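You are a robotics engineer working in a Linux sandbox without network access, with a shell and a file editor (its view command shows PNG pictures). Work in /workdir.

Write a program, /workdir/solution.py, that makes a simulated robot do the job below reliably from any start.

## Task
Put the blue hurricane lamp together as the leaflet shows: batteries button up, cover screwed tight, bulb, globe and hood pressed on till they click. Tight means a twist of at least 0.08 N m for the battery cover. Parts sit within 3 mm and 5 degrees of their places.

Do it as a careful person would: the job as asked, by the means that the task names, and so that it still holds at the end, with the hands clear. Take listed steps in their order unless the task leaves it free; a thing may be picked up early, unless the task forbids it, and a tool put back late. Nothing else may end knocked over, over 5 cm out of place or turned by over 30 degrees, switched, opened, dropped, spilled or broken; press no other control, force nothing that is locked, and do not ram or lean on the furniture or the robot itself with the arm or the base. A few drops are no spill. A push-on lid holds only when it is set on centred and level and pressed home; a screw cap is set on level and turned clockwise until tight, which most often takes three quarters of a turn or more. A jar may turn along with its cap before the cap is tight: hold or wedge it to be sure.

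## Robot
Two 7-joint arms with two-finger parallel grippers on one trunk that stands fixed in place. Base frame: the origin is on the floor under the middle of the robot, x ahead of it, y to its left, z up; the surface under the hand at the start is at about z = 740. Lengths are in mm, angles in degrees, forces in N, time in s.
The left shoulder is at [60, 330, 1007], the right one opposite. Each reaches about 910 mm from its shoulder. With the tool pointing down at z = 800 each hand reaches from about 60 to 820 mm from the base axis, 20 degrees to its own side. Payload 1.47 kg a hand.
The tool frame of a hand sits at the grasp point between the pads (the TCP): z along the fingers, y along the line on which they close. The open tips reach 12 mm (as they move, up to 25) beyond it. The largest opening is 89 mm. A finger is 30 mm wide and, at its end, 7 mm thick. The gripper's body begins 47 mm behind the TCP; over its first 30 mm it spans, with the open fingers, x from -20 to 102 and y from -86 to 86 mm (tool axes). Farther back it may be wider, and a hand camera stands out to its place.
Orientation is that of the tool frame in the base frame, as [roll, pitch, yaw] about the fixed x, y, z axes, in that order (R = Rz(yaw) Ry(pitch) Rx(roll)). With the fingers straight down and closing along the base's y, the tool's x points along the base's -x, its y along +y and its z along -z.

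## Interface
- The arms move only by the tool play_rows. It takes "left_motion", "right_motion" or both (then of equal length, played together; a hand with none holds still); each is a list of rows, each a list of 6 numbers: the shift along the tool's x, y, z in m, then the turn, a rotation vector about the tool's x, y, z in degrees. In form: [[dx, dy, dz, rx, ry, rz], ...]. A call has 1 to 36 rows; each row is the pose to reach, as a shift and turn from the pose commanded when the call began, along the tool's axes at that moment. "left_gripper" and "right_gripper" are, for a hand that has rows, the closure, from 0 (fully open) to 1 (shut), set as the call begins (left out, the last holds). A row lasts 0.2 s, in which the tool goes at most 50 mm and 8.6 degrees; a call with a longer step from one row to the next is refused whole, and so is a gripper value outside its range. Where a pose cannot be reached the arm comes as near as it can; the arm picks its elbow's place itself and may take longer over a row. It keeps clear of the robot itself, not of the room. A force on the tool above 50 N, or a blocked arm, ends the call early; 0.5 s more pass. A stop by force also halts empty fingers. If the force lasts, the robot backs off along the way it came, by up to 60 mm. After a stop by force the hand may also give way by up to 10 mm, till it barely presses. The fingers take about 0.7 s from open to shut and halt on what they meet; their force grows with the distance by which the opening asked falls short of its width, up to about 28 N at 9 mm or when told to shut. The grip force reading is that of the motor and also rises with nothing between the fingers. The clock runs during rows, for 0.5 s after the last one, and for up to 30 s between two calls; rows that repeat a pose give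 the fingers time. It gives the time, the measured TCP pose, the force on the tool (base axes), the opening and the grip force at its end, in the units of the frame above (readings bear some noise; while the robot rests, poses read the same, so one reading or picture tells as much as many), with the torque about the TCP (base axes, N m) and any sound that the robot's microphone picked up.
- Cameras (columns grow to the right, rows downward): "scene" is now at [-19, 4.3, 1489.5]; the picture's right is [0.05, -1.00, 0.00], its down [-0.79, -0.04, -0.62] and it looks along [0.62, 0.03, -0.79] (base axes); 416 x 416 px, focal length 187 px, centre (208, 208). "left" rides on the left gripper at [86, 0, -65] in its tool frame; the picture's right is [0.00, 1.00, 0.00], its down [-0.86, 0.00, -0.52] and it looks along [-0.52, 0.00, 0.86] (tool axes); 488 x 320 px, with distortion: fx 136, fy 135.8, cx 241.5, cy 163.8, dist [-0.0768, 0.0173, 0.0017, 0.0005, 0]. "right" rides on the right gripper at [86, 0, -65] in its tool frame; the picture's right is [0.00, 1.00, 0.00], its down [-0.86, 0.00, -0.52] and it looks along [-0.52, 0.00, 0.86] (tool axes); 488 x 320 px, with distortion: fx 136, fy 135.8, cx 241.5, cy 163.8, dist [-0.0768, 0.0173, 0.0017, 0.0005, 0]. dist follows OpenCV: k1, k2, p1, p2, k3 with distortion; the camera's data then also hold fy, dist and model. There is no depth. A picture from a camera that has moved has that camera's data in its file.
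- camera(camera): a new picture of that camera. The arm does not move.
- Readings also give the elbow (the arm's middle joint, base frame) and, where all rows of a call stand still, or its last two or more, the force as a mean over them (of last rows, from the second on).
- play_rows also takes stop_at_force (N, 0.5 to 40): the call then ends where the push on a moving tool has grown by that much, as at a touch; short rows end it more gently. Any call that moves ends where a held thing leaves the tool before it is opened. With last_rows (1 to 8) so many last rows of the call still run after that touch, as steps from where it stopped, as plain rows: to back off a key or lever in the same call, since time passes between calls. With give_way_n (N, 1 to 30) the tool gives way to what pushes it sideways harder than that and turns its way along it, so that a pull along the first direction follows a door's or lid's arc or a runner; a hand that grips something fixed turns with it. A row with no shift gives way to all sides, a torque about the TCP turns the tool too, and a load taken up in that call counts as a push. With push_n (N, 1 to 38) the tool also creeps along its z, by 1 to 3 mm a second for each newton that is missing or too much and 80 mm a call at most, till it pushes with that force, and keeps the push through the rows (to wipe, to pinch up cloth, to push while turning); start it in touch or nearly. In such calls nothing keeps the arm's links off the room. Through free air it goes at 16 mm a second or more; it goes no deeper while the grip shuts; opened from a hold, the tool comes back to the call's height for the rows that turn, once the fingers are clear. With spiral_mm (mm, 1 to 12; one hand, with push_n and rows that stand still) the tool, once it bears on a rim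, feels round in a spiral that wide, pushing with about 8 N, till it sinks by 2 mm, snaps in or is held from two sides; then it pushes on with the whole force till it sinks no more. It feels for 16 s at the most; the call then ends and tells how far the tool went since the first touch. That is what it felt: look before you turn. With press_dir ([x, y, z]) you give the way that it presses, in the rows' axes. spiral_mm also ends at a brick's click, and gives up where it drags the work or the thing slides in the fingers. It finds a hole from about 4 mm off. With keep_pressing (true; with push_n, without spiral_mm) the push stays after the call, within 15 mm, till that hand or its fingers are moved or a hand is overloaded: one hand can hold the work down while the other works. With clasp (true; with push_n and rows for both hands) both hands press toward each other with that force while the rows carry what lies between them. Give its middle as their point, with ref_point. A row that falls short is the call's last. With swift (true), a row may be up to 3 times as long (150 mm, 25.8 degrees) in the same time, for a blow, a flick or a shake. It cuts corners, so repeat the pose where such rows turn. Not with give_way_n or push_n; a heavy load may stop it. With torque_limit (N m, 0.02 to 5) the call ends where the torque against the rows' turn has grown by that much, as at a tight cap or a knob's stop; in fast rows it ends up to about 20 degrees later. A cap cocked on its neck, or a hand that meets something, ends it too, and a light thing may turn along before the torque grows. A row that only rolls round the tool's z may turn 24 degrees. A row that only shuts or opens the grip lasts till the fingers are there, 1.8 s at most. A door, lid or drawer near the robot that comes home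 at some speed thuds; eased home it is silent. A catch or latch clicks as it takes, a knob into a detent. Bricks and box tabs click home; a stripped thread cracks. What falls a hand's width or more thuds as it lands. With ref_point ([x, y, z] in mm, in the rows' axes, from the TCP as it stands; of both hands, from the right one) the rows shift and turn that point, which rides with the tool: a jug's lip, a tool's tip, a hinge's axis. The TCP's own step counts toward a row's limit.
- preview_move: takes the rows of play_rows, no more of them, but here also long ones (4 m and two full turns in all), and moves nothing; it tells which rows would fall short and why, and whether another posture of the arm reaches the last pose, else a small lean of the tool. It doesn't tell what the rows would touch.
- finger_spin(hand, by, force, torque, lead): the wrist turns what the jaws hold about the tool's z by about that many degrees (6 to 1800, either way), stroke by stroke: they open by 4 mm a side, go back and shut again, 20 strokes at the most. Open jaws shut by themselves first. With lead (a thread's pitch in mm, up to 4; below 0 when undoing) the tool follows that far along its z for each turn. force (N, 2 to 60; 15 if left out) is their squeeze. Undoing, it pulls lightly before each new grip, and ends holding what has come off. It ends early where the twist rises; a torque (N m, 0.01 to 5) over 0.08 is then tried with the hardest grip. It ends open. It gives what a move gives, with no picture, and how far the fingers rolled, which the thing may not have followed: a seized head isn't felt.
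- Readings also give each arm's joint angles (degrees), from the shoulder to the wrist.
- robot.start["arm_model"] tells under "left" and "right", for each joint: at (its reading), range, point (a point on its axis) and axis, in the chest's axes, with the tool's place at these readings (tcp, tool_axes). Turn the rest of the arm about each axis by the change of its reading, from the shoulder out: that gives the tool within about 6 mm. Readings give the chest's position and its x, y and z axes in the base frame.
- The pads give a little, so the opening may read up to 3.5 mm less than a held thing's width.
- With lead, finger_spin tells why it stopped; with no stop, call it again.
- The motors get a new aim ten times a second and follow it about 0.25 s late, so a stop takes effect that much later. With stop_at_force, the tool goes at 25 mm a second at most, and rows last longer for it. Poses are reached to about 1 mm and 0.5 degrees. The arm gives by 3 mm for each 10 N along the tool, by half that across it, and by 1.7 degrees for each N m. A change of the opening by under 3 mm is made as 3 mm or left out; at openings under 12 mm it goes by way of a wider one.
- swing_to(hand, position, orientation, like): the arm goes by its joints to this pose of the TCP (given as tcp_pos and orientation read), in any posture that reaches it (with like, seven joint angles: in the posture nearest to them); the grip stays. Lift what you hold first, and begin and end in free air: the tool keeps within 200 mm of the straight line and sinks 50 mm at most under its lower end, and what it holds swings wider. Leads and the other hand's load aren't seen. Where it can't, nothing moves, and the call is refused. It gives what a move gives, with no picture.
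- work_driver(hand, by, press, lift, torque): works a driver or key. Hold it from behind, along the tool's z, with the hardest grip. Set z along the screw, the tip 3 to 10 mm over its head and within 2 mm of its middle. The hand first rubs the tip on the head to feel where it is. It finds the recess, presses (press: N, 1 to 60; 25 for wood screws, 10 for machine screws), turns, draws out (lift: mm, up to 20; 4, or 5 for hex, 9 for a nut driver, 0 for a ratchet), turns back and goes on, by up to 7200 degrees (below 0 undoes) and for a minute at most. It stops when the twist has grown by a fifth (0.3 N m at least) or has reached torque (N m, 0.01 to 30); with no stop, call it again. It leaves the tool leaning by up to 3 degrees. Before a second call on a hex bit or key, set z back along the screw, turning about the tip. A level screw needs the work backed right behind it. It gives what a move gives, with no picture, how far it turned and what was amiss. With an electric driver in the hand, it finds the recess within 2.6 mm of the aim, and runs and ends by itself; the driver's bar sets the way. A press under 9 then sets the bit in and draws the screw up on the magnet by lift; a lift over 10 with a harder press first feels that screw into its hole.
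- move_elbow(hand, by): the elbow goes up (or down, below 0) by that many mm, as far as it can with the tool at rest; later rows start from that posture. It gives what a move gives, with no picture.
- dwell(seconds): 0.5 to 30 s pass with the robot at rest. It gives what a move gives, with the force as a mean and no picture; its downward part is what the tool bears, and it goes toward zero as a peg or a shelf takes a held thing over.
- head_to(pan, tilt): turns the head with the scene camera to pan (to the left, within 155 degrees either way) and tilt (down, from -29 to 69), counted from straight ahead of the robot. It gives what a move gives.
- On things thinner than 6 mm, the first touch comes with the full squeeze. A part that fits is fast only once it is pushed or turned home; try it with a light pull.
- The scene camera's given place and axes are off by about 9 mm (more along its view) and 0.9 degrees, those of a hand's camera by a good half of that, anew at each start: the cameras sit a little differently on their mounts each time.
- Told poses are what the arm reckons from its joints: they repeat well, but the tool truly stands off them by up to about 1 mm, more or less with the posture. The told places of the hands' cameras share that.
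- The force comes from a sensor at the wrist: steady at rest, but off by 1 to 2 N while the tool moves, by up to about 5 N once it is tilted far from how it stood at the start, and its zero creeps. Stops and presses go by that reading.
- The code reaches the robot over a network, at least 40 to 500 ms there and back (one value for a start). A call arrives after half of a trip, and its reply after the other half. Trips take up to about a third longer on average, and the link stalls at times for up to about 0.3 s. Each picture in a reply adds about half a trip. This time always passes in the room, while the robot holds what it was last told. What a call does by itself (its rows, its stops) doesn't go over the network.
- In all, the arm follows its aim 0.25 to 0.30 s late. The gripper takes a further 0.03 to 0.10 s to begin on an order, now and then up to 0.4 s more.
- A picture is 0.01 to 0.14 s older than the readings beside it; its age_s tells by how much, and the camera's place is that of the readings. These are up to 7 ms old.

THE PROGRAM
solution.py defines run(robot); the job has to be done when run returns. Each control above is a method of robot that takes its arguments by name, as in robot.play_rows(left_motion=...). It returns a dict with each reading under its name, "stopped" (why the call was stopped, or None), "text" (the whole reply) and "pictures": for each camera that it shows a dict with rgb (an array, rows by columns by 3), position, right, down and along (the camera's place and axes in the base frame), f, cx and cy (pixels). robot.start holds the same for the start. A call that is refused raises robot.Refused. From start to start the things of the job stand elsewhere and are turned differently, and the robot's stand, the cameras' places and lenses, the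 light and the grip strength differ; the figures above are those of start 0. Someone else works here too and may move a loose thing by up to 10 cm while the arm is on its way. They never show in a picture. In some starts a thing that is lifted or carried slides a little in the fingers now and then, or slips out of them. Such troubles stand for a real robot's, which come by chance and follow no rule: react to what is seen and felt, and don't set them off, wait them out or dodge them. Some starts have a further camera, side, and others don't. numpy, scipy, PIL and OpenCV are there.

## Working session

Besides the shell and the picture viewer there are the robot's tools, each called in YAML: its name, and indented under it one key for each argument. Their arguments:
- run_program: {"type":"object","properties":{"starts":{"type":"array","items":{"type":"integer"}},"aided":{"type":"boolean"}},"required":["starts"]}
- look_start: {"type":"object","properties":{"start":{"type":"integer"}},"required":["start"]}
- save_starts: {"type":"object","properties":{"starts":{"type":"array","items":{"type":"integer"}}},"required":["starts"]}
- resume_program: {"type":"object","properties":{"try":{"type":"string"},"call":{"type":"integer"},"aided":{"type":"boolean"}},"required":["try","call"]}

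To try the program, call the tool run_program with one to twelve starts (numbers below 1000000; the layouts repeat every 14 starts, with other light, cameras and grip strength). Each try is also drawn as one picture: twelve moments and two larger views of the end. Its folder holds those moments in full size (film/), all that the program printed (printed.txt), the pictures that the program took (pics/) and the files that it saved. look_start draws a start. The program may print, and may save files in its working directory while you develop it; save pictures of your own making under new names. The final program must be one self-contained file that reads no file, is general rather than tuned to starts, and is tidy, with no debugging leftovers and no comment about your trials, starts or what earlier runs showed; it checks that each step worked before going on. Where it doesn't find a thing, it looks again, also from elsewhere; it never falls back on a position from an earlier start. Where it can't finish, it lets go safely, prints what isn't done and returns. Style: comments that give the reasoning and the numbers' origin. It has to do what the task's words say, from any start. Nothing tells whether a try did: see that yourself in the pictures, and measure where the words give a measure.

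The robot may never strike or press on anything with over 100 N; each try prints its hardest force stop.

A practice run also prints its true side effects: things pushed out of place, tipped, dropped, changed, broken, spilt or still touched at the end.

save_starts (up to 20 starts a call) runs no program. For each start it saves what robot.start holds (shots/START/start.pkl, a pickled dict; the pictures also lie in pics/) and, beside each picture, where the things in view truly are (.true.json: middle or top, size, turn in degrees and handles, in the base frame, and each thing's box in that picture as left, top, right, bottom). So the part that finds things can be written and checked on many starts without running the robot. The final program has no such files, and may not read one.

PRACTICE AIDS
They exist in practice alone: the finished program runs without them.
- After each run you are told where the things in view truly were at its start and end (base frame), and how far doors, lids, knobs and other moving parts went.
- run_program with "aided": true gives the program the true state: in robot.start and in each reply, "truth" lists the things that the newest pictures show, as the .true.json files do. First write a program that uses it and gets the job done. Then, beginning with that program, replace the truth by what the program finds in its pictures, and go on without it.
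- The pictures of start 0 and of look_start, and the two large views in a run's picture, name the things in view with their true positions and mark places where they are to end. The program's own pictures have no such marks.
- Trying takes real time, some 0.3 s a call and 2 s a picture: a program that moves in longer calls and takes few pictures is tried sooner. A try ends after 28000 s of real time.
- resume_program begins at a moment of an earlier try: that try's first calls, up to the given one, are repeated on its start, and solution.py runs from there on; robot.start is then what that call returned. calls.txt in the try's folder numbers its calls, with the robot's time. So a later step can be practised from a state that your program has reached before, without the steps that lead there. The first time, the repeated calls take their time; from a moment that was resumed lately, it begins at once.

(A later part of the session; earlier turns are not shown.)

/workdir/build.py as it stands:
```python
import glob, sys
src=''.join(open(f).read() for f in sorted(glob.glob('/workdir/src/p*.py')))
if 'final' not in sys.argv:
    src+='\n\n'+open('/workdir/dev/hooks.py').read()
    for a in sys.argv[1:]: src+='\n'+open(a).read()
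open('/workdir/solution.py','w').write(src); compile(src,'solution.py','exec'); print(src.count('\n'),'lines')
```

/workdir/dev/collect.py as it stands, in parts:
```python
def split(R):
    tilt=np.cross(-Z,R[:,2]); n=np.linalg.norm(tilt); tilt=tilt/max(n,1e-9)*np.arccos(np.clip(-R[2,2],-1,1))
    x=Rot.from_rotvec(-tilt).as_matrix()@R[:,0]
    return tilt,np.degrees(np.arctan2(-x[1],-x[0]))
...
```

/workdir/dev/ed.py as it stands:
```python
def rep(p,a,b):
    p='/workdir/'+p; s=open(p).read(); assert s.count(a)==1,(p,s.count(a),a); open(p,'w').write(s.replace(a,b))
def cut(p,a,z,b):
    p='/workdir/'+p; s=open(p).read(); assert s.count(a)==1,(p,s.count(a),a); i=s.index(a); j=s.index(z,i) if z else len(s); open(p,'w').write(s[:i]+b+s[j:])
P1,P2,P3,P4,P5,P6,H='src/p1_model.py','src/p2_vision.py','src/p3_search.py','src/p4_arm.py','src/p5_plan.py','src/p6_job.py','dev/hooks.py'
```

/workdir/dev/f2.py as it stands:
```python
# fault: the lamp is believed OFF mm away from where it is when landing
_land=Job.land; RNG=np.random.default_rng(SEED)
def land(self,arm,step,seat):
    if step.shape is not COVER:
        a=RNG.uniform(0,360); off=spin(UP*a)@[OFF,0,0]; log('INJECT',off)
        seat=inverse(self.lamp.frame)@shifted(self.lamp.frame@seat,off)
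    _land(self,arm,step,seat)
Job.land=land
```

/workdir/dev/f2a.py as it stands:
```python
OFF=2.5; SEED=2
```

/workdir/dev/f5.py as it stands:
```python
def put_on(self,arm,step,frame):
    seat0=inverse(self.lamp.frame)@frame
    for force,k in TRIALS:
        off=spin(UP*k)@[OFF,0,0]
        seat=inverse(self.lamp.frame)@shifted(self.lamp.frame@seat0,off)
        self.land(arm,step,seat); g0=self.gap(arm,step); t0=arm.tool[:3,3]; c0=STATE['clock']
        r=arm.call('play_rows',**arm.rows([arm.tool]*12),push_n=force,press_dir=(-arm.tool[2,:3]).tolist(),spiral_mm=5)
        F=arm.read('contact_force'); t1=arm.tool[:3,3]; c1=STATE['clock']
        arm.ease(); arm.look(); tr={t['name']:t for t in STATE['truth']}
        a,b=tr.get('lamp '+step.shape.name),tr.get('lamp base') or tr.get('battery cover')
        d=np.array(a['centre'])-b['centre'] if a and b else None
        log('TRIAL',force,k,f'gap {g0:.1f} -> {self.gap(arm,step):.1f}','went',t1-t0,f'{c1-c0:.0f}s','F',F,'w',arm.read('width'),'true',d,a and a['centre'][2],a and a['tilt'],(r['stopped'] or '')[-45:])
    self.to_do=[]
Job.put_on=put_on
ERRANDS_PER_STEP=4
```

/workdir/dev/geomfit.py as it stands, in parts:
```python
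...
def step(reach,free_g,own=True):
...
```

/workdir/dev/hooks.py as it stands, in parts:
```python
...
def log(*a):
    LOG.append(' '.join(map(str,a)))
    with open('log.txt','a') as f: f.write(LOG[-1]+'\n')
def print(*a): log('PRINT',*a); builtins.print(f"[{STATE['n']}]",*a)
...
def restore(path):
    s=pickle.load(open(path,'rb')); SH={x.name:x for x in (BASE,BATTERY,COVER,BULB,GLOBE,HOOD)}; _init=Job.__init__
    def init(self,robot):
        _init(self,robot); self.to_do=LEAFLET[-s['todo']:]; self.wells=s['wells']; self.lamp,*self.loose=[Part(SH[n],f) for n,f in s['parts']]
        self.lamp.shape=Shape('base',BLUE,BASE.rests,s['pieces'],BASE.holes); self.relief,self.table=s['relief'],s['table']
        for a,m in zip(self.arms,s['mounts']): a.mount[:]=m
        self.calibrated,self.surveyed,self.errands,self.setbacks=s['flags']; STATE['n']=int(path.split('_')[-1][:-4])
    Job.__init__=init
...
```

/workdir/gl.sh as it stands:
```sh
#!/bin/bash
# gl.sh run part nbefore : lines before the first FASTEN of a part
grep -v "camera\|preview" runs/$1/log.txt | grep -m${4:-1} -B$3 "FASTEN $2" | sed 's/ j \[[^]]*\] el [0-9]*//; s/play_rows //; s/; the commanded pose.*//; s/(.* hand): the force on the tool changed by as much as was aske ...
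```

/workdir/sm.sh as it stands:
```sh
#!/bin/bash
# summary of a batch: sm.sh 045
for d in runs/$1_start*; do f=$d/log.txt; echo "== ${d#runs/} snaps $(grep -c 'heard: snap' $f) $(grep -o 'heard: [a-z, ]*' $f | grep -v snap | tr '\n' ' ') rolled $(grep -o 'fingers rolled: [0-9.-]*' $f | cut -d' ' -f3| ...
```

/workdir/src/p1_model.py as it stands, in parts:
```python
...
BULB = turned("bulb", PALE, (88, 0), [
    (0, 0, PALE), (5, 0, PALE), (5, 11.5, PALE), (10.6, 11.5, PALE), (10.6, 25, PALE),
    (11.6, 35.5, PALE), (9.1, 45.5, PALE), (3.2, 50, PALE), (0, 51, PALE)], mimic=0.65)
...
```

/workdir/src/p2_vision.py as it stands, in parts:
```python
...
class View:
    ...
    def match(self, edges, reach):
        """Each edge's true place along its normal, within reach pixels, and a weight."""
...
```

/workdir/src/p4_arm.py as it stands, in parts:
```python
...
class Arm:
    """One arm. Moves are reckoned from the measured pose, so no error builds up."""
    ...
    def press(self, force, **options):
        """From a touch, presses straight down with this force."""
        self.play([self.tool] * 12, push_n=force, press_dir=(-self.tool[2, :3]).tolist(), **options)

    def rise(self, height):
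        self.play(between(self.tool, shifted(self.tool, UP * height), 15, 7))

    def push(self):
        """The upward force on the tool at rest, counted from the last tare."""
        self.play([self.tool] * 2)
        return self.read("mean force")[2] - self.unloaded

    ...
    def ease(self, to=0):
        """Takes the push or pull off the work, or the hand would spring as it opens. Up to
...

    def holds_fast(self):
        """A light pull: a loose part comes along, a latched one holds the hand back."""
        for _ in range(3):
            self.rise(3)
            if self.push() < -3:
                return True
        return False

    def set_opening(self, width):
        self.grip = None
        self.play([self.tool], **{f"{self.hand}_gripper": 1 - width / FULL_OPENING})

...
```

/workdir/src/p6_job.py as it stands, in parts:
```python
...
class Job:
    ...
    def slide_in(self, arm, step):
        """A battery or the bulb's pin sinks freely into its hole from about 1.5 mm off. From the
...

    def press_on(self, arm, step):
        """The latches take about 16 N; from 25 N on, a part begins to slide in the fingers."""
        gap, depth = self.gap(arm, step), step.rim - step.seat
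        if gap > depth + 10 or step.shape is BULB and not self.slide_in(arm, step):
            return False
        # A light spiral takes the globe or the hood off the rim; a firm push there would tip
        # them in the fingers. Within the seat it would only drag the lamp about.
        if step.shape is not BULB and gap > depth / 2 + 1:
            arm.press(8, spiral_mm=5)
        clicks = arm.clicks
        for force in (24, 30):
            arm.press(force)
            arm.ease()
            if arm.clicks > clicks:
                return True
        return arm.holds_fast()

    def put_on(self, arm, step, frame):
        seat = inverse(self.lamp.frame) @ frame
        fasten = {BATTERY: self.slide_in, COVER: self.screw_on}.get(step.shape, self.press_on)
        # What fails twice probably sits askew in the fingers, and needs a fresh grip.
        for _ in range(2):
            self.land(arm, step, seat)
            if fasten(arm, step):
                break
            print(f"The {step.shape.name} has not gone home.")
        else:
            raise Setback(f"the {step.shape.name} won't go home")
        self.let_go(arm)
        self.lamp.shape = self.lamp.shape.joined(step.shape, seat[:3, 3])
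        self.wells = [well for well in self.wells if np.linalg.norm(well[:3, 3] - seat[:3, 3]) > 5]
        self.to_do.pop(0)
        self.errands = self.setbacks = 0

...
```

```bash
cd /workdir; cat > dev/r.py <<'EOF'
restore('/workdir/runs/046_start20012/state_286.pkl')
OFF=2.5; TRIALS=[(4,k) for k in range(0,360,45)]+[(8,k) for k in range(0,360,45)]
EOF
python3 build.py dev/r.py dev/f5.py
```

```text
1512 lines
```

resume_program:
  try: "046_start20012"
  call: 286
  aided: true

```text
start 20012: the program ran to its end; ended at 1002 s after 208 calls; force stops 0; side effects: lamp globe is still touched; picture: runs/047_start20012/film.png
truly, at the start (base frame, mm): lamp base middle [512.0, 67.0, 760.0], turned -127.0 degrees; yellow battery middle [502.0, 263.0, 770.0], turned 163.0 degrees; yellow battery middle [634.0, 71.0, 770.0], turned 42.0 degrees; yellow battery middle [711.0, 259.0, 770.0], turned 58.0 degrees; battery cover middle [572.0, -114.0, 773.0], turned 25.0 degrees; lamp bulb middle [821.0, 338.0, 751.0], turned -9.0 degrees; lamp globe middle [729.0, 134.0, 769.0], turned 40.0 degrees; lamp hood middle [777.0, -90.0, 763.0], turned 11.0 degrees; bulb holder middle [780.0, 40.0, 748.0], turned -90.0 degrees
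truly, at the end (base frame, mm): lamp base middle [512.0, 58.0, 760.0], turned -147.0 degrees; yellow battery middle [525.0, 39.0, 777.0], turned 120.0 degrees; yellow battery middle [490.0, 56.0, 777.0], turned 97.0 degrees; yellow battery middle [522.0, 77.0, 777.0], turned -59.0 degrees; battery cover middle [512.0, 58.0, 803.0], turned 27.0 degrees; lamp bulb middle [512.0, 58.0, 850.0], turned -45.0 degrees; lamp globe middle [381.0, -339.0, 1074.0], turned -150.0 degrees; lamp hood middle [777.0, -90.0, 763.0], turned 11.0 degrees
[494] The lamp is put together.
494 calls, clock 1002.2, real 278s
```

```bash
cd /workdir; d=$(ls -d runs/* | tail -1); echo $d; grep "TRIAL\|PRINT" $d/log.txt | cut -c1-200
```

```text
runs/047_start20012
TRIAL 4 0 gap 5.8 -> 0.2 went [-1.7  0.8 -5.5] 6s F [-0.5 -0.5 -0.5] w 57.2 true [ 1.  0. 97.] 857.0 0 s; the commanded pose is now the measured one
TRIAL 4 45 gap 6.0 -> 0.9 went [-1.4 -0.9 -5.1] 6s F [-0.6 -0.8 -0.4] w 57.2 true [ 1.  1. 98.] 858.0 1 s; the commanded pose is now the measured one
TRIAL 4 90 gap 6.3 -> 0.9 went [ 0.  -2.7 -5.4] 6s F [-0.1 -1.4  0. ] w 57.2 true [ 0.  1. 98.] 858.0 1 s; the commanded pose is now the measured one
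TRIAL 4 135 gap 6.1 -> 1.0 went [ 0.8  0.  -5.2] 12s F [-0.6 -1.5 -0.1] w 57.2 true [ 0.  1. 98.] 858.0 1 s; the commanded pose is now the measured one
TRIAL 4 180 gap 6.5 -> 7.6 went [3.5 1.9 0.4] 17s F [-1.4  0.7  1.9] w 56.4 true [  0.   1. 104.] 864.0 1 
TRIAL 4 225 gap 5.9 -> 0.8 went [ 1.2  1.6 -5.4] 15s F [-0.3 -0.8  0. ] w 56.4 true [-1.  2. 98.] 858.0 2 s; the commanded pose is now the measured one
TRIAL 4 270 gap 5.9 -> 0.6 went [ 0.4  2.8 -5.4] 5s F [-0.1 -1.2 -0.4] w 56.4 true [ 0.  1. 97.] 857.0 0 s; the commanded pose is now the measured one
TRIAL 4 315 gap 5.7 -> 0.5 went [-2.8  2.5 -5.2] 11s F [ 0.  -1.7 -0.2] w 56.4 true [-1.  1. 98.] 858.0 1 s; the commanded pose is now the measured one
TRIAL 8 0 gap 6.3 -> 0.7 went [-2.6  0.2 -5.8] 6s F [-0.2 -0.8  0.6] w 56.4 true [-1.  1. 97.] 857.0 1 s; the commanded pose is now the measured one
TRIAL 8 45 gap 6.0 -> 0.6 went [-2.6 -1.7 -5.6] 6s F [-0.5 -1.3  0.4] w 56.0 true [ 0.  1. 98.] 858.0 1 s; the commanded pose is now the measured one
TRIAL 8 90 gap 5.7 -> 0.3 went [ 0.  -3.9 -5.4] 6s F [-0.7 -0.7  0.1] w 56.0 true [ 0.  0. 97.] 857.0 0 s; the commanded pose is now the measured one
TRIAL 8 135 gap 5.8 -> 0.5 went [ 1.7 -2.5 -5.5] 6s F [-0.7 -0.6  0.7] w 56.0 true [-1. -1. 97.] 857.0 1 s; the commanded pose is now the measured one
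TRIAL 8 180 gap 6.0 -> 0.5 went [ 4.2 -1.6 -5.8] 8s F [-1.2 -1.   0.3] w 56.0 true [ 1.  0. 97.] 857.0 1 s; the commanded pose is now the measured one
TRIAL 8 225 gap 6.0 -> 1.2 went [ 5.3  3.  -4.8] 10s F [-0.8 -2.5  0.4] w 56.0 true [ 2.  1. 99.] 859.0 4 s; the commanded pose is now the measured one
TRIAL 8 270 gap 5.5 -> 0.5 went [-2.2 -3.3 -5.3] 6s F [-0.6 -1.2  0. ] w 56.0 true [-1.  0. 98.] 858.0 2 s; the commanded pose is now the measured one
TRIAL 8 315 gap 2.6 -> -2.8 went [-0.3  2.5 -5.2] 5s F [-0.4 -1.3  0.3] w 56.0 true [ 0.  0. 97.] 857.0 1 s; the commanded pose is now the measured one
PRINT The lamp is put together.
```

```bash
cd /workdir; grep -h "\[12, 24\]" runs/04[3-6]_start*/log.txt | grep -c snap;  grep  "\[12, 24\]" runs/04[3-6]_start*/log.txt | grep -v snap | cut -c1-110; echo; grep "\[12, 30\]" runs/04[3-6]_start*/log.txt | sed 's/ j \[[^]]*\] el [0-9]*//' | cut -c1-170; cat > dev/r.py <<'EOF'
restore('/workdir/runs/046_start20016/state_162.pkl')
OFF=2.5; TRIALS=[(4,k) for k in range(0,360,45)]+[(3,k+20) for k in range(0,360,60)]+[(5.5,k+40) for k in range(0,360,60)]
EOF
python3 build.py dev/r.py dev/f5.py
```

```text
109
runs/045_start1003/log.txt:#215 456.4 l play_rows [12, 24] at [550.2 137.2 878.7] F [-3.9 -9.8 21.9] w 56.1 j 
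runs/046_start20012/log.txt:#307 652.5 r play_rows [12, 24] at [513.5  69.3 873.2] F [-12.5  -6.4  23.3] w 56.
runs/046_start20016/log.txt:#212 468.9 l play_rows [12, 24] at [582.6  66.4 896.3] F [-2.2  3.7 22.8] w 56.4 j
runs/046_start20016/log.txt:#240 513.3 l play_rows [12, 24] at [580.5  66.8 884.8] F [-3.3  4.3 22.9] w 56.1 j
runs/046_start20021/log.txt:#199 404.6 l play_rows [12, 24] at [515.9 164.  876.2] F [-5.   5.  24.3] w 58.0 j

runs/045_start1003/log.txt:#219 462.7 l play_rows [12, 30] at [548.5 140.2 877.2] F [-13.2  -3.   28.3] w 56.1 ['heard: snap']
runs/046_start20012/log.txt:#313 661.1 r play_rows [12, 30] at [514.   69.  859.2] F [-14.7  -8.4  28.6] w 56.0 ['heard: snap']
runs/046_start20016/log.txt:#218 477.6 l play_rows [12, 30] at [582.9  66.1 885.2] F [-1.9  3.5 24.1] w 56.1 
runs/046_start20016/log.txt:#246 522.0 l play_rows [12, 30] at [581.2  66.2 875.9] F [-5.1  5.3 26.6] w 56.1 
runs/046_start20021/log.txt:#203 410.5 l play_rows [12, 30] at [515.7 161.9 875.4] F [-8.2  2.3 29. ] w 58.4 
1512 lines
```

resume_program:
  try: "046_start20016"
  call: 162
  aided: true

```text
start 20016: the program ran to its end; ended at 958 s after 293 calls; force stops 0; side effects: lamp globe is still touched; picture: runs/048_start20016/film.png
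truly, at the start (base frame, mm): lamp base middle [580.0, 66.0, 760.0], turned 83.0 degrees; yellow battery middle [453.0, 61.0, 770.0], turned 54.0 degrees; yellow battery middle [473.0, 208.0, 770.0], turned 161.0 degrees; yellow battery middle [557.0, 217.0, 770.0], turned 2.0 degrees; battery cover middle [441.0, -100.0, 773.0], turned -134.0 degrees; lamp bulb middle [689.0, -47.0, 751.0], turned -81.0 degrees; lamp globe middle [676.0, 239.0, 782.0], turned -28.0 degrees; lamp hood middle [637.0, -135.0, 763.0], turned -27.0 degrees
truly, at the end (base frame, mm): lamp base middle [579.0, 66.0, 760.0], turned 78.0 degrees; yellow battery middle [586.0, 46.0, 777.0], turned 12.0 degrees; yellow battery middle [594.0, 82.0, 777.0], turned -136.0 degrees; yellow battery middle [558.0, 71.0, 777.0], turned 5.0 degrees; battery cover middle [579.0, 66.0, 803.0], turned -112.0 degrees; lamp bulb middle [579.0, 66.0, 850.0], turned -136.0 degrees; lamp globe middle [380.0, 494.0, 1046.0], turned -74.0 degrees; lamp hood middle [637.0, -135.0, 763.0], turned -27.0 degrees; driftwood stick middle [590.0, 505.0, 747.0], turned 1.0 degrees; driftwood stick middle [600.0, 565.0, 747.0], turned -2.0 degrees; driftwood stick middle [620.0, 625.0, 747.0], turned -2.0 degrees
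[455] The lamp is put together.
455 calls, clock 957.9, real 400s
```

```bash
cd /workdir; d=$(ls -d runs/* | tail -1); echo $d; grep "TRIAL\|PRINT\|CHOOSE" $d/log.txt | cut -c1-200 | sed 's/; the commanded.*/ STOP/'
```

```text
runs/048_start20016
CHOOSE globe left grip 5 cost 0.2+0.2 pick [708.4 328.7 817. ] tw -34 put [575.8  66.8 890.6] tw 15 0.2s
TRIAL 4 0 gap 8.1 -> 2.4 went [-1.2  0.6 -5.8] 6s F [ 0.1 -0.5  0.6] w 57.1 true [ 1.  1. 98.] 858.0 1 s STOP
TRIAL 4 45 gap 7.3 -> 7.4 went [ 0.8 -5.4 -0.6] 17s F [ 0.4 -0.1 -0.5] w 57.1 true [  2.  -3. 104.] 864.0 5 
TRIAL 4 90 gap 6.8 -> 1.7 went [-0.8 -4.6 -5.1] 8s F [0.7 0.5 0.2] w 57.1 true [ 0. -2. 98.] 858.0 2 s STOP
TRIAL 4 135 gap 6.0 -> 1.2 went [ 0.   0.2 -4.8] 14s F [ 0.8 -0.7  0.8] w 57.1 true [-1.  1. 98.] 858.0 1 s STOP
TRIAL 4 180 gap 7.0 -> 3.1 went [ 6.1 -2.3 -4.2] 17s F [-1.9  0.   3.1] w 57.1 true [ 3. -2. 99.] 859.0 4 
TRIAL 4 225 gap 7.2 -> 1.8 went [ 2.4 -1.9 -5.4] 9s F [0.4 0.3 0.1] w 56.1 true [ 1. -2. 98.] 858.0 4 s STOP
TRIAL 4 270 gap 8.0 -> 2.2 went [ 0.7  3.6 -5.8] 5s F [ 0.1 -0.2  0.3] w 56.1 true [ 1.  0. 98.] 858.0 1 s STOP
TRIAL 4 315 gap 7.7 -> 2.1 went [ 0.5  2.5 -5.6] 5s F [-0.3 -0.3  0.1] w 56.1 true [ 2.  0. 98.] 858.0 3 s STOP
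TRIAL 3 20 gap 7.0 -> 1.6 went [-2.6 -1.6 -5.3] 5s F [ 0.7  0.1 -0.1] w 56.1 true [ 1. -1. 98.] 858.0 1 s STOP
TRIAL 3 80 gap 7.1 -> 1.7 went [-2.2 -2.3 -5.4] 16s F [0.4 0.3 0.2] w 56.1 true [ 0. -1. 98.] 858.0 1 s STOP
TRIAL 3 140 gap 5.8 -> 1.8 went [ 3.6 -4.7 -4.2] 17s F [-5.2  1.4  5. ] w 56.1 true [ 2. -2. 98.] 858.0 3 
TRIAL 3 200 gap 7.2 -> 2.3 went [ 3.1 -1.8 -4.9] 14s F [ 0.5 -0.6  0.3] w 56.1 true [ 1. -1. 98.] 858.0 3 s STOP
TRIAL 3 260 gap 8.1 -> 3.1 went [ 1.8 -0.8 -4.9] 6s F [0.1 0.5 0.1] w 56.1 true [ 2. -2. 98.] 858.0 3 s STOP
TRIAL 3 320 gap 8.1 -> 2.3 went [-0.6  2.6 -5.8] 5s F [-0.2 -0.3  0.4] w 56.1 true [ 2.  0. 98.] 858.0 2 s STOP
TRIAL 5.5 40 gap 7.4 -> 1.8 went [-3.1 -5.7 -5.6] 14s F [0.8 0.8 0. ] w 56.1 true [ 1. -3. 98.] 858.0 4 s STOP
TRIAL 5.5 100 gap 6.4 -> 2.0 went [ 2.2 -2.  -5.6] 17s F [-5.9 -0.3  7.7] w 56.1 true [ 2.  0. 98.] 858.0 2 
TRIAL 5.5 160 gap 6.8 -> 2.9 went [-0.3 -2.9 -4.8] 7s F [0.5 0.7 1.5] w 56.1 true [ 0. -2. 99.] 859.0 3 s STOP
TRIAL 5.5 220 gap 7.1 -> 1.9 went [ 1.1 -0.4 -5.2] 4s F [ 0.3  0.7 -0.2] w 56.1 true [ 1. -1. 98.] 858.0 2 s STOP
TRIAL 5.5 280 gap 7.5 -> 1.4 went [-1.   3.  -6.2] 8s F [ 0.8 -0.2 -0.3] w 56.1 true [ 1.  0. 97.] 857.0 0 s STOP
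TRIAL 5.5 340 gap 7.7 -> 1.6 went [-2.5  1.6 -6. ] 8s F [ 0.5  0.  -0.5] w 56.1 true [ 1.  0. 97.] 857.0 0 s STOP
PRINT The lamp is put together.
```

```bash
cd /workdir; cat > dev/t28.py <<'EOF'
import glob,re,sys,collections,numpy as np
last=collections.defaultdict(list); prev=collections.defaultdict(list)
for f in sorted(glob.glob('/workdir/runs/%s_start*/log.txt'%sys.argv[1])):
    a=[]
    for l in open(f):
        m=re.match(r'  held (\w+) .*agree (-?[\d.]+)',l)
        if m: a.append(float(m[2]))
        m=re.match(r'FASTEN (\w+)',l)
        if m and a: last[m[1]].append((a[-1],a[-2] if len(a)>1 else 9,f.split('/')[-2][9:])); a=[]
for k,v in last.items(): print(k,len(v),'median',np.median([x[0] for x in v]),sorted(v)[:6])
EOF
python3 dev/t28.py '04[3-6]'
```

```text
battery 111 median 0.76 [(0.65, 0.69, '1001'), (0.66, 0.7, '1004'), (0.69, 0.71, '20016'), (0.69, 0.72, '1008'), (0.69, 0.74, '20020'), (0.7, 0.7, '116')]
cover 37 median 0.81 [(0.73, 0.8, '1004'), (0.75, 0.75, '124'), (0.75, 0.82, '20019'), (0.77, 0.75, '20021'), (0.77, 0.81, '1005'), (0.77, 0.82, '125')]
bulb 37 median 0.38 [(0.26, 0.27, '122'), (0.28, 0.28, '1007'), (0.28, 0.28, '1011'), (0.29, 0.29, '20023'), (0.29, 0.32, '115'), (0.3, 0.27, '117')]
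globe 40 median 0.56 [(0.12, 0.14, '20016'), (0.42, 0.34, '1001'), (0.42, 0.37, '1002'), (0.43, 0.39, '20013'), (0.46, 0.41, '120'), (0.47, 0.44, '1005')]
hood 37 median 0.74 [(0.6, 0.57, '20016'), (0.6, 0.7, '20012'), (0.61, 0.56, '20017'), (0.69, 0.64, '20013'), (0.69, 0.7, '118'), (0.7, 0.71, '124')]
```

```bash
cd /workdir; cat > dev/e.py <<'EOF'
from ed import *
cut(P6,'''    def press_on(''','''    def put_on(''','''    def press_on(self, arm, step):
        """The latches take about 16 N. From 25 N on, a part begins to slide in the fingers, so
        more than that is kept for after setbacks."""
        gap, depth = self.gap(arm, step), step.rim - step.seat
        if gap > depth + 10 or step.shape is BULB and not self.slide_in(arm, step):
            return False
        # The seats of globe and hood have too little play for hops. A light spiral takes them
        # off the rim, where a firm push would tip them in the fingers; so none follows unless
        # the part has sunk. Within the seat a spiral would only drag the lamp about.
        if step.shape is not BULB and gap > depth / 2 + 1:
            arm.press(4, spiral_mm=5)
            if not depth / 2 < gap - self.gap(arm, step) < depth + 5:
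                return False
        clicks = arm.clicks
        arm.press(min(24 + 2 * self.setbacks, 30))
        arm.ease()
        return arm.clicks > clicks or arm.holds_fast()

''')
cut(P4,'''    def holds_fast(''','''    def set_opening(''','''    def holds_fast(self):
        """A light pull: a loose part comes along, a latched one holds the hand back. The mark
        is over the 3 N of a part that merely jams, and under the weight of the lamp."""
        for _ in range(4):
            self.rise(3)
            if self.push() < -4.5:
                return True
        return False

''')
rep(P6,'''        # What fails twice probably sits askew in the fingers, and needs a fresh grip.
        for _ in range(2):''','''        # What fails three times probably sits askew in the fingers, and needs a fresh grip.
        for _ in range(3):''')
EOF
cd dev && python3 e.py; cd ..
cat > dev/f6.py <<'EOF'
# fault: deaf microphone -> the pull test has to tell
_c6=Arm.call
def call6(self,control,**k):
    r=_c6(self,control,**k); self.clicks=0; return r
Arm.call=call6
EOF
echo "restore('/workdir/runs/046_start20021/state_147.pkl')" > dev/r.py; echo "OFF=2.5; SEED=5" > dev/f2a.py; python3 build.py dev/r.py dev/f2a.py dev/f2.py dev/f6.py
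```

```text
1514 lines
```

resume_program:
  try: "046_start20021"
  call: 147
  aided: true

```text
start 20021: the program ran to its end; ended at 525 s after 145 calls; force stops 0; side effects: none; picture: runs/049_start20021/film.png
truly, at the start (base frame, mm): lamp base middle [514.0, 150.0, 760.0], turned 21.0 degrees; yellow battery middle [802.0, 117.0, 770.0], turned -146.0 degrees; yellow battery middle [665.0, 203.0, 770.0], turned -34.0 degrees; yellow battery middle [594.0, 280.0, 770.0], turned 163.0 degrees; battery cover middle [483.0, -11.0, 773.0], turned -134.0 degrees; lamp bulb middle [781.0, -133.0, 751.0], turned -3.0 degrees; lamp globe middle [646.0, 60.0, 769.0], turned -14.0 degrees; lamp hood middle [628.0, -76.0, 763.0], turned -107.0 degrees; driftwood stick middle [640.0, 505.0, 747.0], turned 1.0 degrees; bulb holder middle [730.0, 40.0, 748.0], turned -90.0 degrees; driftwood stick middle [650.0, 565.0, 747.0], turned -2.0 degrees
truly, at the end (base frame, mm): lamp base middle [514.0, 151.0, 760.0], turned 18.0 degrees; battery cover middle [514.0, 151.0, 803.0], turned -116.0 degrees; lamp bulb middle [514.0, 151.0, 850.0], turned -85.0 degrees; lamp globe middle [514.0, 151.0, 856.0], turned -102.0 degrees; lamp hood middle [514.0, 151.0, 914.0], turned -91.0 degrees; driftwood stick middle [640.0, 505.0, 747.0], turned 1.0 degrees; driftwood stick middle [650.0, 565.0, 747.0], turned -2.0 degrees
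[292] The lamp is put together.
292 calls, clock 525.0, real 112s
```

```bash
cd /workdir; d=$(ls -d runs/* | tail -1); echo $d; grep "FASTEN\|PRINT\|CHOOSE\|INJECT\|first touch\|heard" $d/log.txt | sed 's/ j \[[^]]*\] el [0-9]*//' | cut -c1-170; ./gl.sh ${d#runs/} hood 14
```

```text
runs/049_start20021
CHOOSE bulb right grip 0 cost 1.7+1.5 pick [ 775.  -151.7  771.6] tw 70 put [521.9 131.1 867. ] tw -98 0.1s
INJECT [ 0.8 -2.4  0. ]
FASTEN bulb gap 13.1 -> 2.6 True
#202 389.9 r play_rows [12, 24] at [519.7 133.2 866.6] F [-7.5 -8.1 24.1] w 22.5 ['heard: snap']
FASTEN bulb gap 13.1 -> 3.5 True
CHOOSE globe left grip 0 cost 2.4+1.1 pick [649.6  73.5 778.9] tw -96 put [509.6 139.6 870.7] tw -61 0.2s
INJECT [ 0.9 -2.3  0. ]
#240 451.4 l play_rows [12, 4, 5] at [510.9 142.3 872.4] F [ 0.1 -0.2  1. ] w 58.0 ['the left tool went since the first touch: [-0.8, 1.7, -4.8]', 'stopped in row 12 (lef
#241 454.4 l play_rows [12, 24] at [511.6 141.4 870.5] F [-7.3  2.5 23.3] w 58.0 ['heard: snap']
FASTEN globe gap 7.1 -> 1.3 True
CHOOSE hood right grip 3 cost 0.3+0.3 pick [622.2 -79.8 792.5] tw 7 put [508.8 146.2 943.5] tw -1 0.2s
INJECT [-2.5 -0.2  0. ]
#276 504.3 r play_rows [12, 4, 5] at [510.4 144.4 946.1] F [-0.2  0.6 -0.1] w 33.6 ['the right tool went since the first touch: [3.9, -2.3, -5.9]', 'stopped in row 12 (ri
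#277 507.3 r play_rows [12, 24] at [511.4 147.3 943.7] F [-7.2 -5.7 23.3] w 33.6 ['heard: snap']
FASTEN hood gap 9.0 -> 0.8 True
PRINT The lamp is put together.
#273 495.4 r [2] at [506.8 146.7 960. ] F [ 0.1  0.1 -1.4] w 33.6 
#274 497.5 r [15, 4] at [506.8 147.1 951.9] F [ 0.1  0.2 -0.5] w 33.6 ["stopped in row 7 
#275 498.9 r [11, 4] at [506.8 146.9 951.9] F [0.5 0.1 0. ] w 33.6 ["stopped in row 4 
#276 504.3 r [12, 4, 5] at [510.4 144.4 946.1] F [-0.2  0.6 -0.1] w 33.6 ['the right tool went since the first touch: [3.9, -2.3, -5.9]', 'stopped in row 12 (right hand): it sank and bears again, or is held fro
#277 507.3 r [12, 24] at [511.4 147.3 943.7] F [-7.2 -5.7 23.3] w 33.6 ['heard: snap']
#278 508.3 r [2] at [511.4 147.3 943.7] F [-7.  -5.6 23.1] w 33.6 
#279 509.1 r [1] at [510.2 146.4 943.2] F [-3.1 -1.6  8. ] w 33.6 
#280 510.2 r [2] at [510.2 146.4 943.2] F [-3.  -1.6  8. ] w 33.6 
#281 511.0 r [1] at [510.2 146.4 943.2] F [-2.4 -0.4  2.2] w 33.6 
#282 512.0 r [2] at [510.2 146.4 943.2] F [-2.4 -0.3  2.1] w 33.6 
#283 512.8 r [1] at [510.5 145.7 943.5] F [-1.7  1.4 -1.1] w 33.6 
#284 513.9 r [2] at [510.9 145.6 943.6] F [-1.8  1.2 -2.5] w 33.6 
#285 514.7 r [1] at [511.2 144.8 943.7] F [-0.6  1.7 -6.6] w 33.6 
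#286 515.7 r [2] at [511.4 145.1 943.7] F [-0.6  0.6 -8.6] w 33.6 
FASTEN hood gap 9.0 -> 0.8 True
```

```bash
cd /workdir; python3 build.py
```

```text
1495 lines
```

run_program:
  starts: [30024,30025,30026,30027,30028,30029,30030,30031,30032,30033,30034,30035]
  aided: false

```text
start 30024: the program ran to its end; ended at 512 s after 241 calls; force stops 0; side effects: none; picture: runs/050_start30024/film.png
truly, at the start (base frame, mm): lamp base middle [562.0, 77.0, 760.0], turned -18.0 degrees; yellow battery middle [408.0, 273.0, 770.0], turned 144.0 degrees; yellow battery middle [598.0, 328.0, 770.0], turned 155.0 degrees; yellow battery middle [614.0, 202.0, 770.0], turned 41.0 degrees; battery cover middle [430.0, -75.0, 773.0], turned -37.0 degrees; lamp bulb middle [762.0, -113.0, 751.0], turned -31.0 degrees; lamp globe middle [415.0, 155.0, 769.0], turned 134.0 degrees; lamp hood middle [622.0, -88.0, 763.0], turned 2.0 degrees
truly, at the end (base frame, mm): lamp base middle [561.0, 80.0, 760.0], turned -29.0 degrees; battery cover middle [561.0, 80.0, 803.0], turned -17.0 degrees; lamp globe middle [561.0, 80.0, 856.0], turned 155.0 degrees; lamp hood middle [561.0, 80.0, 914.0], turned 6.0 degrees; driftwood stick middle [590.0, 505.0, 747.0], turned 1.0 degrees; driftwood stick middle [600.0, 565.0, 747.0], turned -2.0 degrees; driftwood stick middle [620.0, 625.0, 747.0], turned -2.0 degrees
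[241] The lamp is put together.
241 calls, clock 511.7, real 285s

start 30025: the program ran to its end; ended at 487 s after 217 calls; force stops 0; side effects: none; picture: runs/050_start30025/film.png
truly, at the start (base frame, mm): lamp base middle [557.0, 128.0, 760.0], turned 35.0 degrees; yellow battery middle [387.0, 139.0, 770.0], turned 5.0 degrees; yellow battery middle [578.0, 260.0, 770.0], turned 104.0 degrees; yellow battery middle [466.0, 317.0, 770.0], turned -146.0 degrees; battery cover middle [409.0, -51.0, 773.0], turned -26.0 degrees; lamp bulb middle [546.0, -48.0, 751.0], turned -9.0 degrees; lamp globe middle [727.0, 249.0, 769.0], turned -27.0 degrees; lamp hood middle [719.0, -89.0, 763.0], turned 179.0 degrees; bulb holder middle [680.0, 40.0, 748.0], turned -90.0 degrees
truly, at the end (base frame, mm): lamp base middle [553.0, 135.0, 760.0], turned 0.0 degrees; yellow battery middle [534.0, 123.0, 777.0], turned -23.0 degrees; yellow battery middle [552.0, 156.0, 777.0], turned 31.0 degrees; yellow battery middle [572.0, 125.0, 777.0], turned -177.0 degrees; battery cover middle [553.0, 135.0, 803.0], turned -46.0 degrees; lamp bulb middle [553.0, 135.0, 850.0], turned -108.0 degrees; lamp globe middle [553.0, 135.0, 856.0], turned -164.0 degrees; lamp hood middle [553.0, 135.0, 914.0], turned -148.0 degrees; driftwood stick middle [590.0, 505.0, 747.0], turned 1.0 degrees; driftwood stick middle [600.0, 565.0, 747.0], turned -2.0 degrees; driftwood stick middle [620.0, 625.0, 747.0], turned -2.0 degrees
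[217] The lamp is put together.
217 calls, clock 486.4, real 269s

start 30026: the program ran to its end; ended at 484 s after 216 calls; force stops 0; side effects: none; picture: runs/050_start30026/film.png
truly, at the start (base frame, mm): lamp base middle [580.0, 66.0, 760.0], turned 83.0 degrees; yellow battery middle [453.0, 61.0, 770.0], turned 54.0 degrees; yellow battery middle [473.0, 208.0, 770.0], turned 161.0 degrees; yellow battery middle [557.0, 217.0, 770.0], turned 2.0 degrees; battery cover middle [441.0, -100.0, 773.0], turned -134.0 degrees; lamp bulb middle [689.0, -47.0, 751.0], turned -81.0 degrees; lamp globe middle [676.0, 239.0, 782.0], turned -28.0 degrees; lamp hood middle [637.0, -135.0, 763.0], turned -27.0 degrees; bulb holder middle [680.0, 40.0, 748.0], turned -90.0 degrees
truly, at the end (base frame, mm): lamp base middle [581.0, 67.0, 760.0], turned 79.0 degrees; yellow battery middle [588.0, 46.0, 777.0], turned 11.0 degrees; yellow battery middle [595.0, 84.0, 777.0], turned -134.0 degrees; yellow battery middle [560.0, 71.0, 777.0], turned 4.0 degrees; battery cover middle [581.0, 67.0, 803.0], turned -102.0 degrees; lamp bulb middle [581.0, 67.0, 850.0], turned -138.0 degrees; lamp globe middle [581.0, 67.0, 856.0], turned -37.0 degrees; lamp hood middle [581.0, 67.0, 914.0], turned -5.0 degrees; driftwood stick middle [590.0, 505.0, 747.0], turned 1.0 degrees; driftwood stick middle [600.0, 565.0, 747.0], turned -2.0 degrees; driftwood stick middle [620.0, 625.0, 747.0], turned -2.0 degrees
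[216] The lamp is put together.
216 calls, clock 484.2, real 275s

start 30027: the program ran to its end; ended at 455 s after 234 calls; force stops 0; side effects: none; picture: runs/050_start30027/film.png
truly, at the start (base frame, mm): lamp base middle [509.0, 51.0, 760.0], turned -25.0 degrees; yellow battery middle [717.0, 118.0, 770.0], turned 12.0 degrees; yellow battery middle [543.0, 248.0, 770.0], turned 82.0 degrees; yellow battery middle [642.0, 116.0, 770.0], turned -155.0 degrees; battery cover middle [491.0, -123.0, 773.0], turned 51.0 degrees; lamp bulb middle [785.0, 118.0, 751.0], turned -138.0 degrees; lamp globe middle [647.0, 270.0, 769.0], turned 35.0 degrees; lamp hood middle [701.0, -89.0, 763.0], turned 33.0 degrees; bulb holder middle [730.0, 40.0, 748.0], turned -90.0 degrees
truly, at the end (base frame, mm): lamp base middle [509.0, 52.0, 760.0], turned -40.0 degrees; battery cover middle [509.0, 52.0, 803.0], turned 63.0 degrees; lamp bulb middle [509.0, 52.0, 850.0], turned -100.0 degrees; lamp globe middle [509.0, 52.0, 856.0], turned 53.0 degrees; lamp hood middle [509.0, 52.0, 914.0], turned 56.0 degrees; driftwood stick middle [640.0, 505.0, 747.0], turned 1.0 degrees; driftwood stick middle [650.0, 565.0, 747.0], turned -2.0 degrees
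[234] The lamp is put together.
234 calls, clock 454.7, real 261s

start 30028: the program ran to its end; ended at 978 s after 547 calls; force stops 0; side effects: none; picture: runs/050_start30028/film.png
truly, at the start (base frame, mm): lamp base middle [536.0, 85.0, 760.0], turned 109.0 degrees; yellow battery middle [565.0, 371.0, 770.0], turned 157.0 degrees; yellow battery middle [485.0, 270.0, 770.0], turned -41.0 degrees; yellow battery middle [583.0, 240.0, 770.0], turned -102.0 degrees; battery cover middle [565.0, -103.0, 773.0], turned 64.0 degrees; lamp bulb middle [742.0, 36.0, 751.0], turned -49.0 degrees; lamp globe middle [703.0, 250.0, 769.0], turned -33.0 degrees; lamp hood middle [707.0, -86.0, 763.0], turned 49.0 degrees; bulb holder middle [680.0, 40.0, 748.0], turned -90.0 degrees
truly, at the end (base frame, mm): lamp base middle [534.0, 86.0, 760.0], turned 98.0 degrees; battery cover middle [534.0, 86.0, 803.0], turned 72.0 degrees; lamp bulb middle [534.0, 86.0, 850.0], turned 94.0 degrees; lamp globe middle [534.0, 86.0, 856.0], turned -159.0 degrees; lamp hood middle [534.0, 86.0, 914.0], turned 80.0 degrees; driftwood stick middle [590.0, 505.0, 747.0], turned 1.0 degrees; driftwood stick middle [600.0, 565.0, 747.0], turned -2.0 degrees; driftwood stick middle [620.0, 625.0, 747.0], turned -2.0 degrees
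[81] Setback: the battery is no longer where it was.
[246] The bulb has not gone home.
[318] The bulb has not gone home.
[390] The bulb has not gone home.
[390] Setback: the bulb won't go home.
[547] The lamp is put together.
547 calls, clock 977.7, real 540s

start 30029: the program ran to its end; ended at 527 s after 289 calls; force stops 0; side effects: none; picture: runs/050_start30029/film.png
truly, at the start (base frame, mm): lamp base middle [556.0, 117.0, 760.0], turned 12.0 degrees; yellow battery middle [397.0, 104.0, 770.0], turned 157.0 degrees; yellow battery middle [751.0, 33.0, 770.0], turned -25.0 degrees; yellow battery middle [559.0, 233.0, 770.0], turned -14.0 degrees; battery cover middle [468.0, -105.0, 773.0], turned 106.0 degrees; lamp bulb middle [671.0, 220.0, 751.0], turned -85.0 degrees; lamp globe middle [707.0, 304.0, 769.0], turned -128.0 degrees; lamp hood middle [668.0, -124.0, 763.0], turned -47.0 degrees; bulb holder middle [680.0, 40.0, 748.0], turned -90.0 degrees; driftwood stick middle [590.0, 505.0, 747.0], turned 1.0 degrees
truly, at the end (base frame, mm): lamp base middle [554.0, 119.0, 760.0], turned 9.0 degrees; yellow battery middle [551.0, 140.0, 777.0], turned 136.0 degrees; yellow battery middle [537.0, 104.0, 777.0], turned 74.0 degrees; yellow battery middle [574.0, 111.0, 777.0], turned -20.0 degrees; battery cover middle [554.0, 119.0, 803.0], turned 131.0 degrees; lamp bulb middle [554.0, 119.0, 850.0], turned 63.0 degrees; lamp globe middle [554.0, 119.0, 856.0], turned -107.0 degrees; lamp hood middle [554.0, 119.0, 914.0], turned 18.0 degrees; driftwood stick middle [590.0, 505.0, 747.0], turned 1.0 degrees; driftwood stick middle [600.0, 565.0, 747.0], turned -2.0 degrees; driftwood stick middle [620.0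, 625.0, 747.0], turned -2.0 degrees
[221] Setback: the hood is no longer where it was.
[289] The lamp is put together.
289 calls, clock 526.7, real 298s

start 30030: the program ran to its end; ended at 501 s after 261 calls; force stops 0; side effects: none; picture: runs/050_start30030/film.png
truly, at the start (base frame, mm): lamp base middle [535.0, 66.0, 760.0], turned -145.0 degrees; yellow battery middle [353.0, 275.0, 770.0], turned -63.0 degrees; yellow battery middle [627.0, 339.0, 770.0], turned -43.0 degrees; yellow battery middle [489.0, 260.0, 770.0], turned 31.0 degrees; battery cover middle [468.0, -112.0, 773.0], turned -151.0 degrees; lamp bulb middle [423.0, 132.0, 751.0], turned -55.0 degrees; lamp globe middle [590.0, 216.0, 769.0], turned 7.0 degrees; lamp hood middle [671.0, -108.0, 763.0], turned 119.0 degrees; bulb holder middle [680.0, 40.0, 748.0], turned -90.0 degrees; driftwood stick middle [590.0, 505.0, 747.0], turned 1.0 degrees; driftwood stick middle [600.0, 565.0, 747.0], turned -2.0 degrees; driftwood stick middle [620.0, 625.0, 747.0], turned -2.0 degrees
truly, at the end (base frame, mm): lamp base middle [536.0, 69.0, 760.0], turned -156.0 degrees; yellow battery middle [515.0, 72.0, 777.0], turned -48.0 degrees; yellow battery middle [546.0, 50.0, 777.0], turned -30.0 degrees; battery cover middle [536.0, 69.0, 803.0], turned -145.0 degrees; lamp bulb middle [536.0, 69.0, 850.0], turned 166.0 degrees; lamp globe middle [536.0, 69.0, 856.0], turned 75.0 degrees; lamp hood middle [536.0, 69.0, 914.0], turned 148.0 degrees; driftwood stick middle [590.0, 505.0, 747.0], turned 1.0 degrees; driftwood stick middle [600.0, 565.0, 747.0], turned -2.0 degrees; driftwood stick middle [620.0, 625.0, 747.0], turned -2.0 degrees
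[58] Setback: the battery is no longer where it was.
[261] The lamp is put together.
261 calls, clock 500.5, real 289s

start 30031: the program ran to its end; ended at 439 s after 246 calls; force stops 0; side effects: none; picture: runs/050_start30031/film.png
truly, at the start (base frame, mm): lamp base middle [514.0, 150.0, 760.0], turned 21.0 degrees; yellow battery middle [802.0, 117.0, 770.0], turned -146.0 degrees; yellow battery middle [665.0, 203.0, 770.0], turned -34.0 degrees; yellow battery middle [594.0, 280.0, 770.0], turned 163.0 degrees; battery cover middle [483.0, -11.0, 773.0], turned -134.0 degrees; lamp bulb middle [781.0, -133.0, 751.0], turned -3.0 degrees; lamp globe middle [646.0, 60.0, 769.0], turned -14.0 degrees; lamp hood middle [628.0, -76.0, 763.0], turned -107.0 degrees
truly, at the end (base frame, mm): lamp base middle [514.0, 152.0, 760.0], turned 18.0 degrees; yellow battery middle [499.0, 136.0, 777.0], turned -125.0 degrees; yellow battery middle [507.0, 172.0, 777.0], turned -89.0 degrees; yellow battery middle [535.0, 148.0, 777.0], turned 153.0 degrees; battery cover middle [514.0, 152.0, 803.0], turned -119.0 degrees; lamp bulb middle [514.0, 152.0, 850.0], turned -88.0 degrees; lamp globe middle [514.0, 152.0, 856.0], turned 59.0 degrees; lamp hood middle [514.0, 152.0, 914.0], turned -95.0 degrees; driftwood stick middle [640.0, 505.0, 747.0], turned 1.0 degrees; driftwood stick middle [650.0, 565.0, 747.0], turned -2.0 degrees
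[246] The lamp is put together.
246 calls, clock 439.4, real 267s

start 30032: the program ran to its end; ended at 573 s after 301 calls; force stops 0; side effects: none; picture: runs/050_start30032/film.png
truly, at the start (base frame, mm): lamp base middle [732.0, 268.0, 760.0], turned -138.0 degrees; yellow battery middle [558.0, 273.0, 770.0], turned 153.0 degrees; yellow battery middle [707.0, 416.0, 770.0], turned -104.0 degrees; yellow battery middle [415.0, 274.0, 770.0], turned 11.0 degrees; battery cover middle [629.0, 103.0, 773.0], turned 10.0 degrees; lamp bulb middle [516.0, 201.0, 751.0], turned -100.0 degrees; lamp globe middle [501.0, 86.0, 769.0], turned -48.0 degrees; lamp hood middle [747.0, 4.0, 763.0], turned -174.0 degrees; driftwood stick middle [640.0, 605.0, 747.0], turned 1.0 degrees; driftwood stick middle [650.0, 665.0, 747.0], turned -2.0 degrees; bulb holder middle [730.0, 140.0, 748.0], turned -90.0 degrees
truly, at the end (base frame, mm): lamp base middle [733.0, 268.0, 760.0], turned -152.0 degrees; battery cover middle [733.0, 268.0, 803.0], turned 38.0 degrees; lamp globe middle [733.0, 268.0, 856.0], turned 178.0 degrees; lamp hood middle [733.0, 268.0, 914.0], turned -148.0 degrees; driftwood stick middle [640.0, 605.0, 747.0], turned 1.0 degrees
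[35] Setback: the battery is no longer where it was.
[101] Setback: the battery has slipped out of the left hand.
[301] The lamp is put together.
301 calls, clock 573.2, real 326s

start 30033: the program ran to its end; ended at 487 s after 255 calls; force stops 0; side effects: none; picture: runs/050_start30033/film.png
truly, at the start (base frame, mm): lamp base middle [466.0, 452.0, 760.0], turned 160.0 degrees; yellow battery middle [607.0, 278.0, 770.0], turned 71.0 degrees; yellow battery middle [703.0, 52.0, 770.0], turned 14.0 degrees; yellow battery middle [419.0, 251.0, 770.0], turned 47.0 degrees; battery cover middle [524.0, 139.0, 773.0], turned -159.0 degrees; lamp bulb middle [793.0, 33.0, 751.0], turned 40.0 degrees; lamp globe middle [742.0, 250.0, 769.0], turned -21.0 degrees; lamp hood middle [606.0, -32.0, 763.0], turned -60.0 degrees; driftwood stick middle [640.0, 605.0, 747.0], turned 1.0 degrees; driftwood stick middle [650.0, 665.0, 747.0], turned -2.0 degrees; driftwood stick middle [670.0, 725.0, 747.0], turned -2.0 degrees; bulb holder middle [730.0, 140.0, 748.0], turned -90.0 degrees
truly, at the end (base frame, mm): lamp base middle [466.0, 455.0, 760.0], turned 154.0 degrees; battery cover middle [466.0, 455.0, 803.0], turned -93.0 degrees; lamp globe middle [466.0, 455.0, 856.0], turned 139.0 degrees; lamp hood middle [466.0, 455.0, 914.0], turned -32.0 degrees; driftwood stick middle [640.0, 605.0, 747.0], turned 1.0 degrees
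[255] The lamp is put together.
255 calls, clock 487.4, real 271s

start 30034: the program ran to its end; ended at 504 s after 262 calls; force stops 0; side effects: none; picture: runs/050_start30034/film.png
truly, at the start (base frame, mm): lamp base middle [661.0, -174.0, 760.0], turned -18.0 degrees; yellow battery middle [646.0, 158.0, 770.0], turned -115.0 degrees; yellow battery middle [580.0, 134.0, 770.0], turned -79.0 degrees; yellow battery middle [616.0, 241.0, 770.0], turned 77.0 degrees; battery cover middle [435.0, 129.0, 773.0], turned 108.0 degrees; lamp bulb middle [478.0, 283.0, 751.0], turned 80.0 degrees; lamp globe middle [561.0, 335.0, 769.0], turned -82.0 degrees; lamp hood middle [575.0, 24.0, 763.0], turned 137.0 degrees
truly, at the end (base frame, mm): lamp base middle [662.0, -174.0, 760.0], turned -27.0 degrees; battery cover middle [662.0, -174.0, 803.0], turned 82.0 degrees; lamp bulb middle [662.0, -174.0, 850.0], turned 143.0 degrees; lamp globe middle [662.0, -174.0, 856.0], turned 141.0 degrees; lamp hood middle [662.0, -174.0, 914.0], turned 116.0 degrees; driftwood stick middle [590.0, 505.0, 747.0], turned 1.0 degrees; driftwood stick middle [600.0, 565.0, 747.0], turned -2.0 degrees; driftwood stick middle [620.0, 625.0, 747.0], turned -2.0 degrees
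[262] The lamp is put together.
262 calls, clock 503.6, real 301s

start 30035: the program ran to its end; ended at 535 s after 243 calls; force stops 0; side effects: none; picture: runs/050_start30035/film.png
truly, at the start (base frame, mm): lamp base middle [560.0, 100.0, 760.0], turned -90.0 degrees; yellow battery middle [632.0, 228.0, 770.0], turned 72.0 degrees; yellow battery middle [515.0, 311.0, 770.0], turned -161.0 degrees; yellow battery middle [574.0, 301.0, 770.0], turned 60.0 degrees; battery cover middle [558.0, -71.0, 773.0], turned -84.0 degrees; lamp bulb middle [462.0, 149.0, 751.0], turned -148.0 degrees; lamp globe middle [661.0, 341.0, 769.0], turned -137.0 degrees; lamp hood middle [354.0, 52.0, 763.0], turned -20.0 degrees; bulb holder middle [680.0, 40.0, 748.0], turned -90.0 degrees
truly, at the end (base frame, mm): lamp base middle [565.0, 100.0, 760.0], turned -116.0 degrees; battery cover middle [565.0, 100.0, 803.0], turned -80.0 degrees; lamp globe middle [565.0, 100.0, 856.0], turned -178.0 degrees; lamp hood middle [565.0, 100.0, 914.0], turned 0.0 degrees; driftwood stick middle [590.0, 505.0, 747.0], turned 1.0 degrees; driftwood stick middle [600.0, 565.0, 747.0], turned -2.0 degrees; driftwood stick middle [620.0, 625.0, 747.0], turned -2.0 degrees
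[243] The lamp is put together.
243 calls, clock 535.0, real 298s
```

```bash
cd /workdir; ./sm.sh 050
```

```text
== 050_start30024 snaps 3  rolled 688.0  globe 7.2>0.7|hood 8.8>0.4|
== 050_start30025 snaps 3  rolled 722.0  
== 050_start30026 snaps 3  rolled 699.0  
== 050_start30027 snaps 3  rolled 688.0  globe 8.0>1.2|
== 050_start30028 snaps 3  rolled 712.0  bulb 13.0>13.3 FAIL|bulb 13.0>13.3 FAIL|bulb 13.1>13.2 FAIL|bulb 13.1>13.2 FAIL|bulb 12.9>13.1 FAIL|bulb 12.9>13.1 FAIL|
== 050_start30029 snaps 3  rolled 681.0  bulb 12.6>2.6|bulb 12.6>0.8|globe 6.5>0.5|
== 050_start30030 snaps 3  rolled 681.0  bulb 11.1>1.3|bulb 11.1>-0.5|hood 9.0>0.6|
== 050_start30031 snaps 3  rolled 681.0  globe 5.7>-1.2|
== 050_start30032 snaps 3  rolled 690.0  bulb 12.0>2.1|bulb 12.0>0.2|
== 050_start30033 snaps 3  rolled 670.0  
== 050_start30034 snaps 3  rolled 730.0  
== 050_start30035 snaps 3  rolled 689.0  battery 30.2>-1.7|
```

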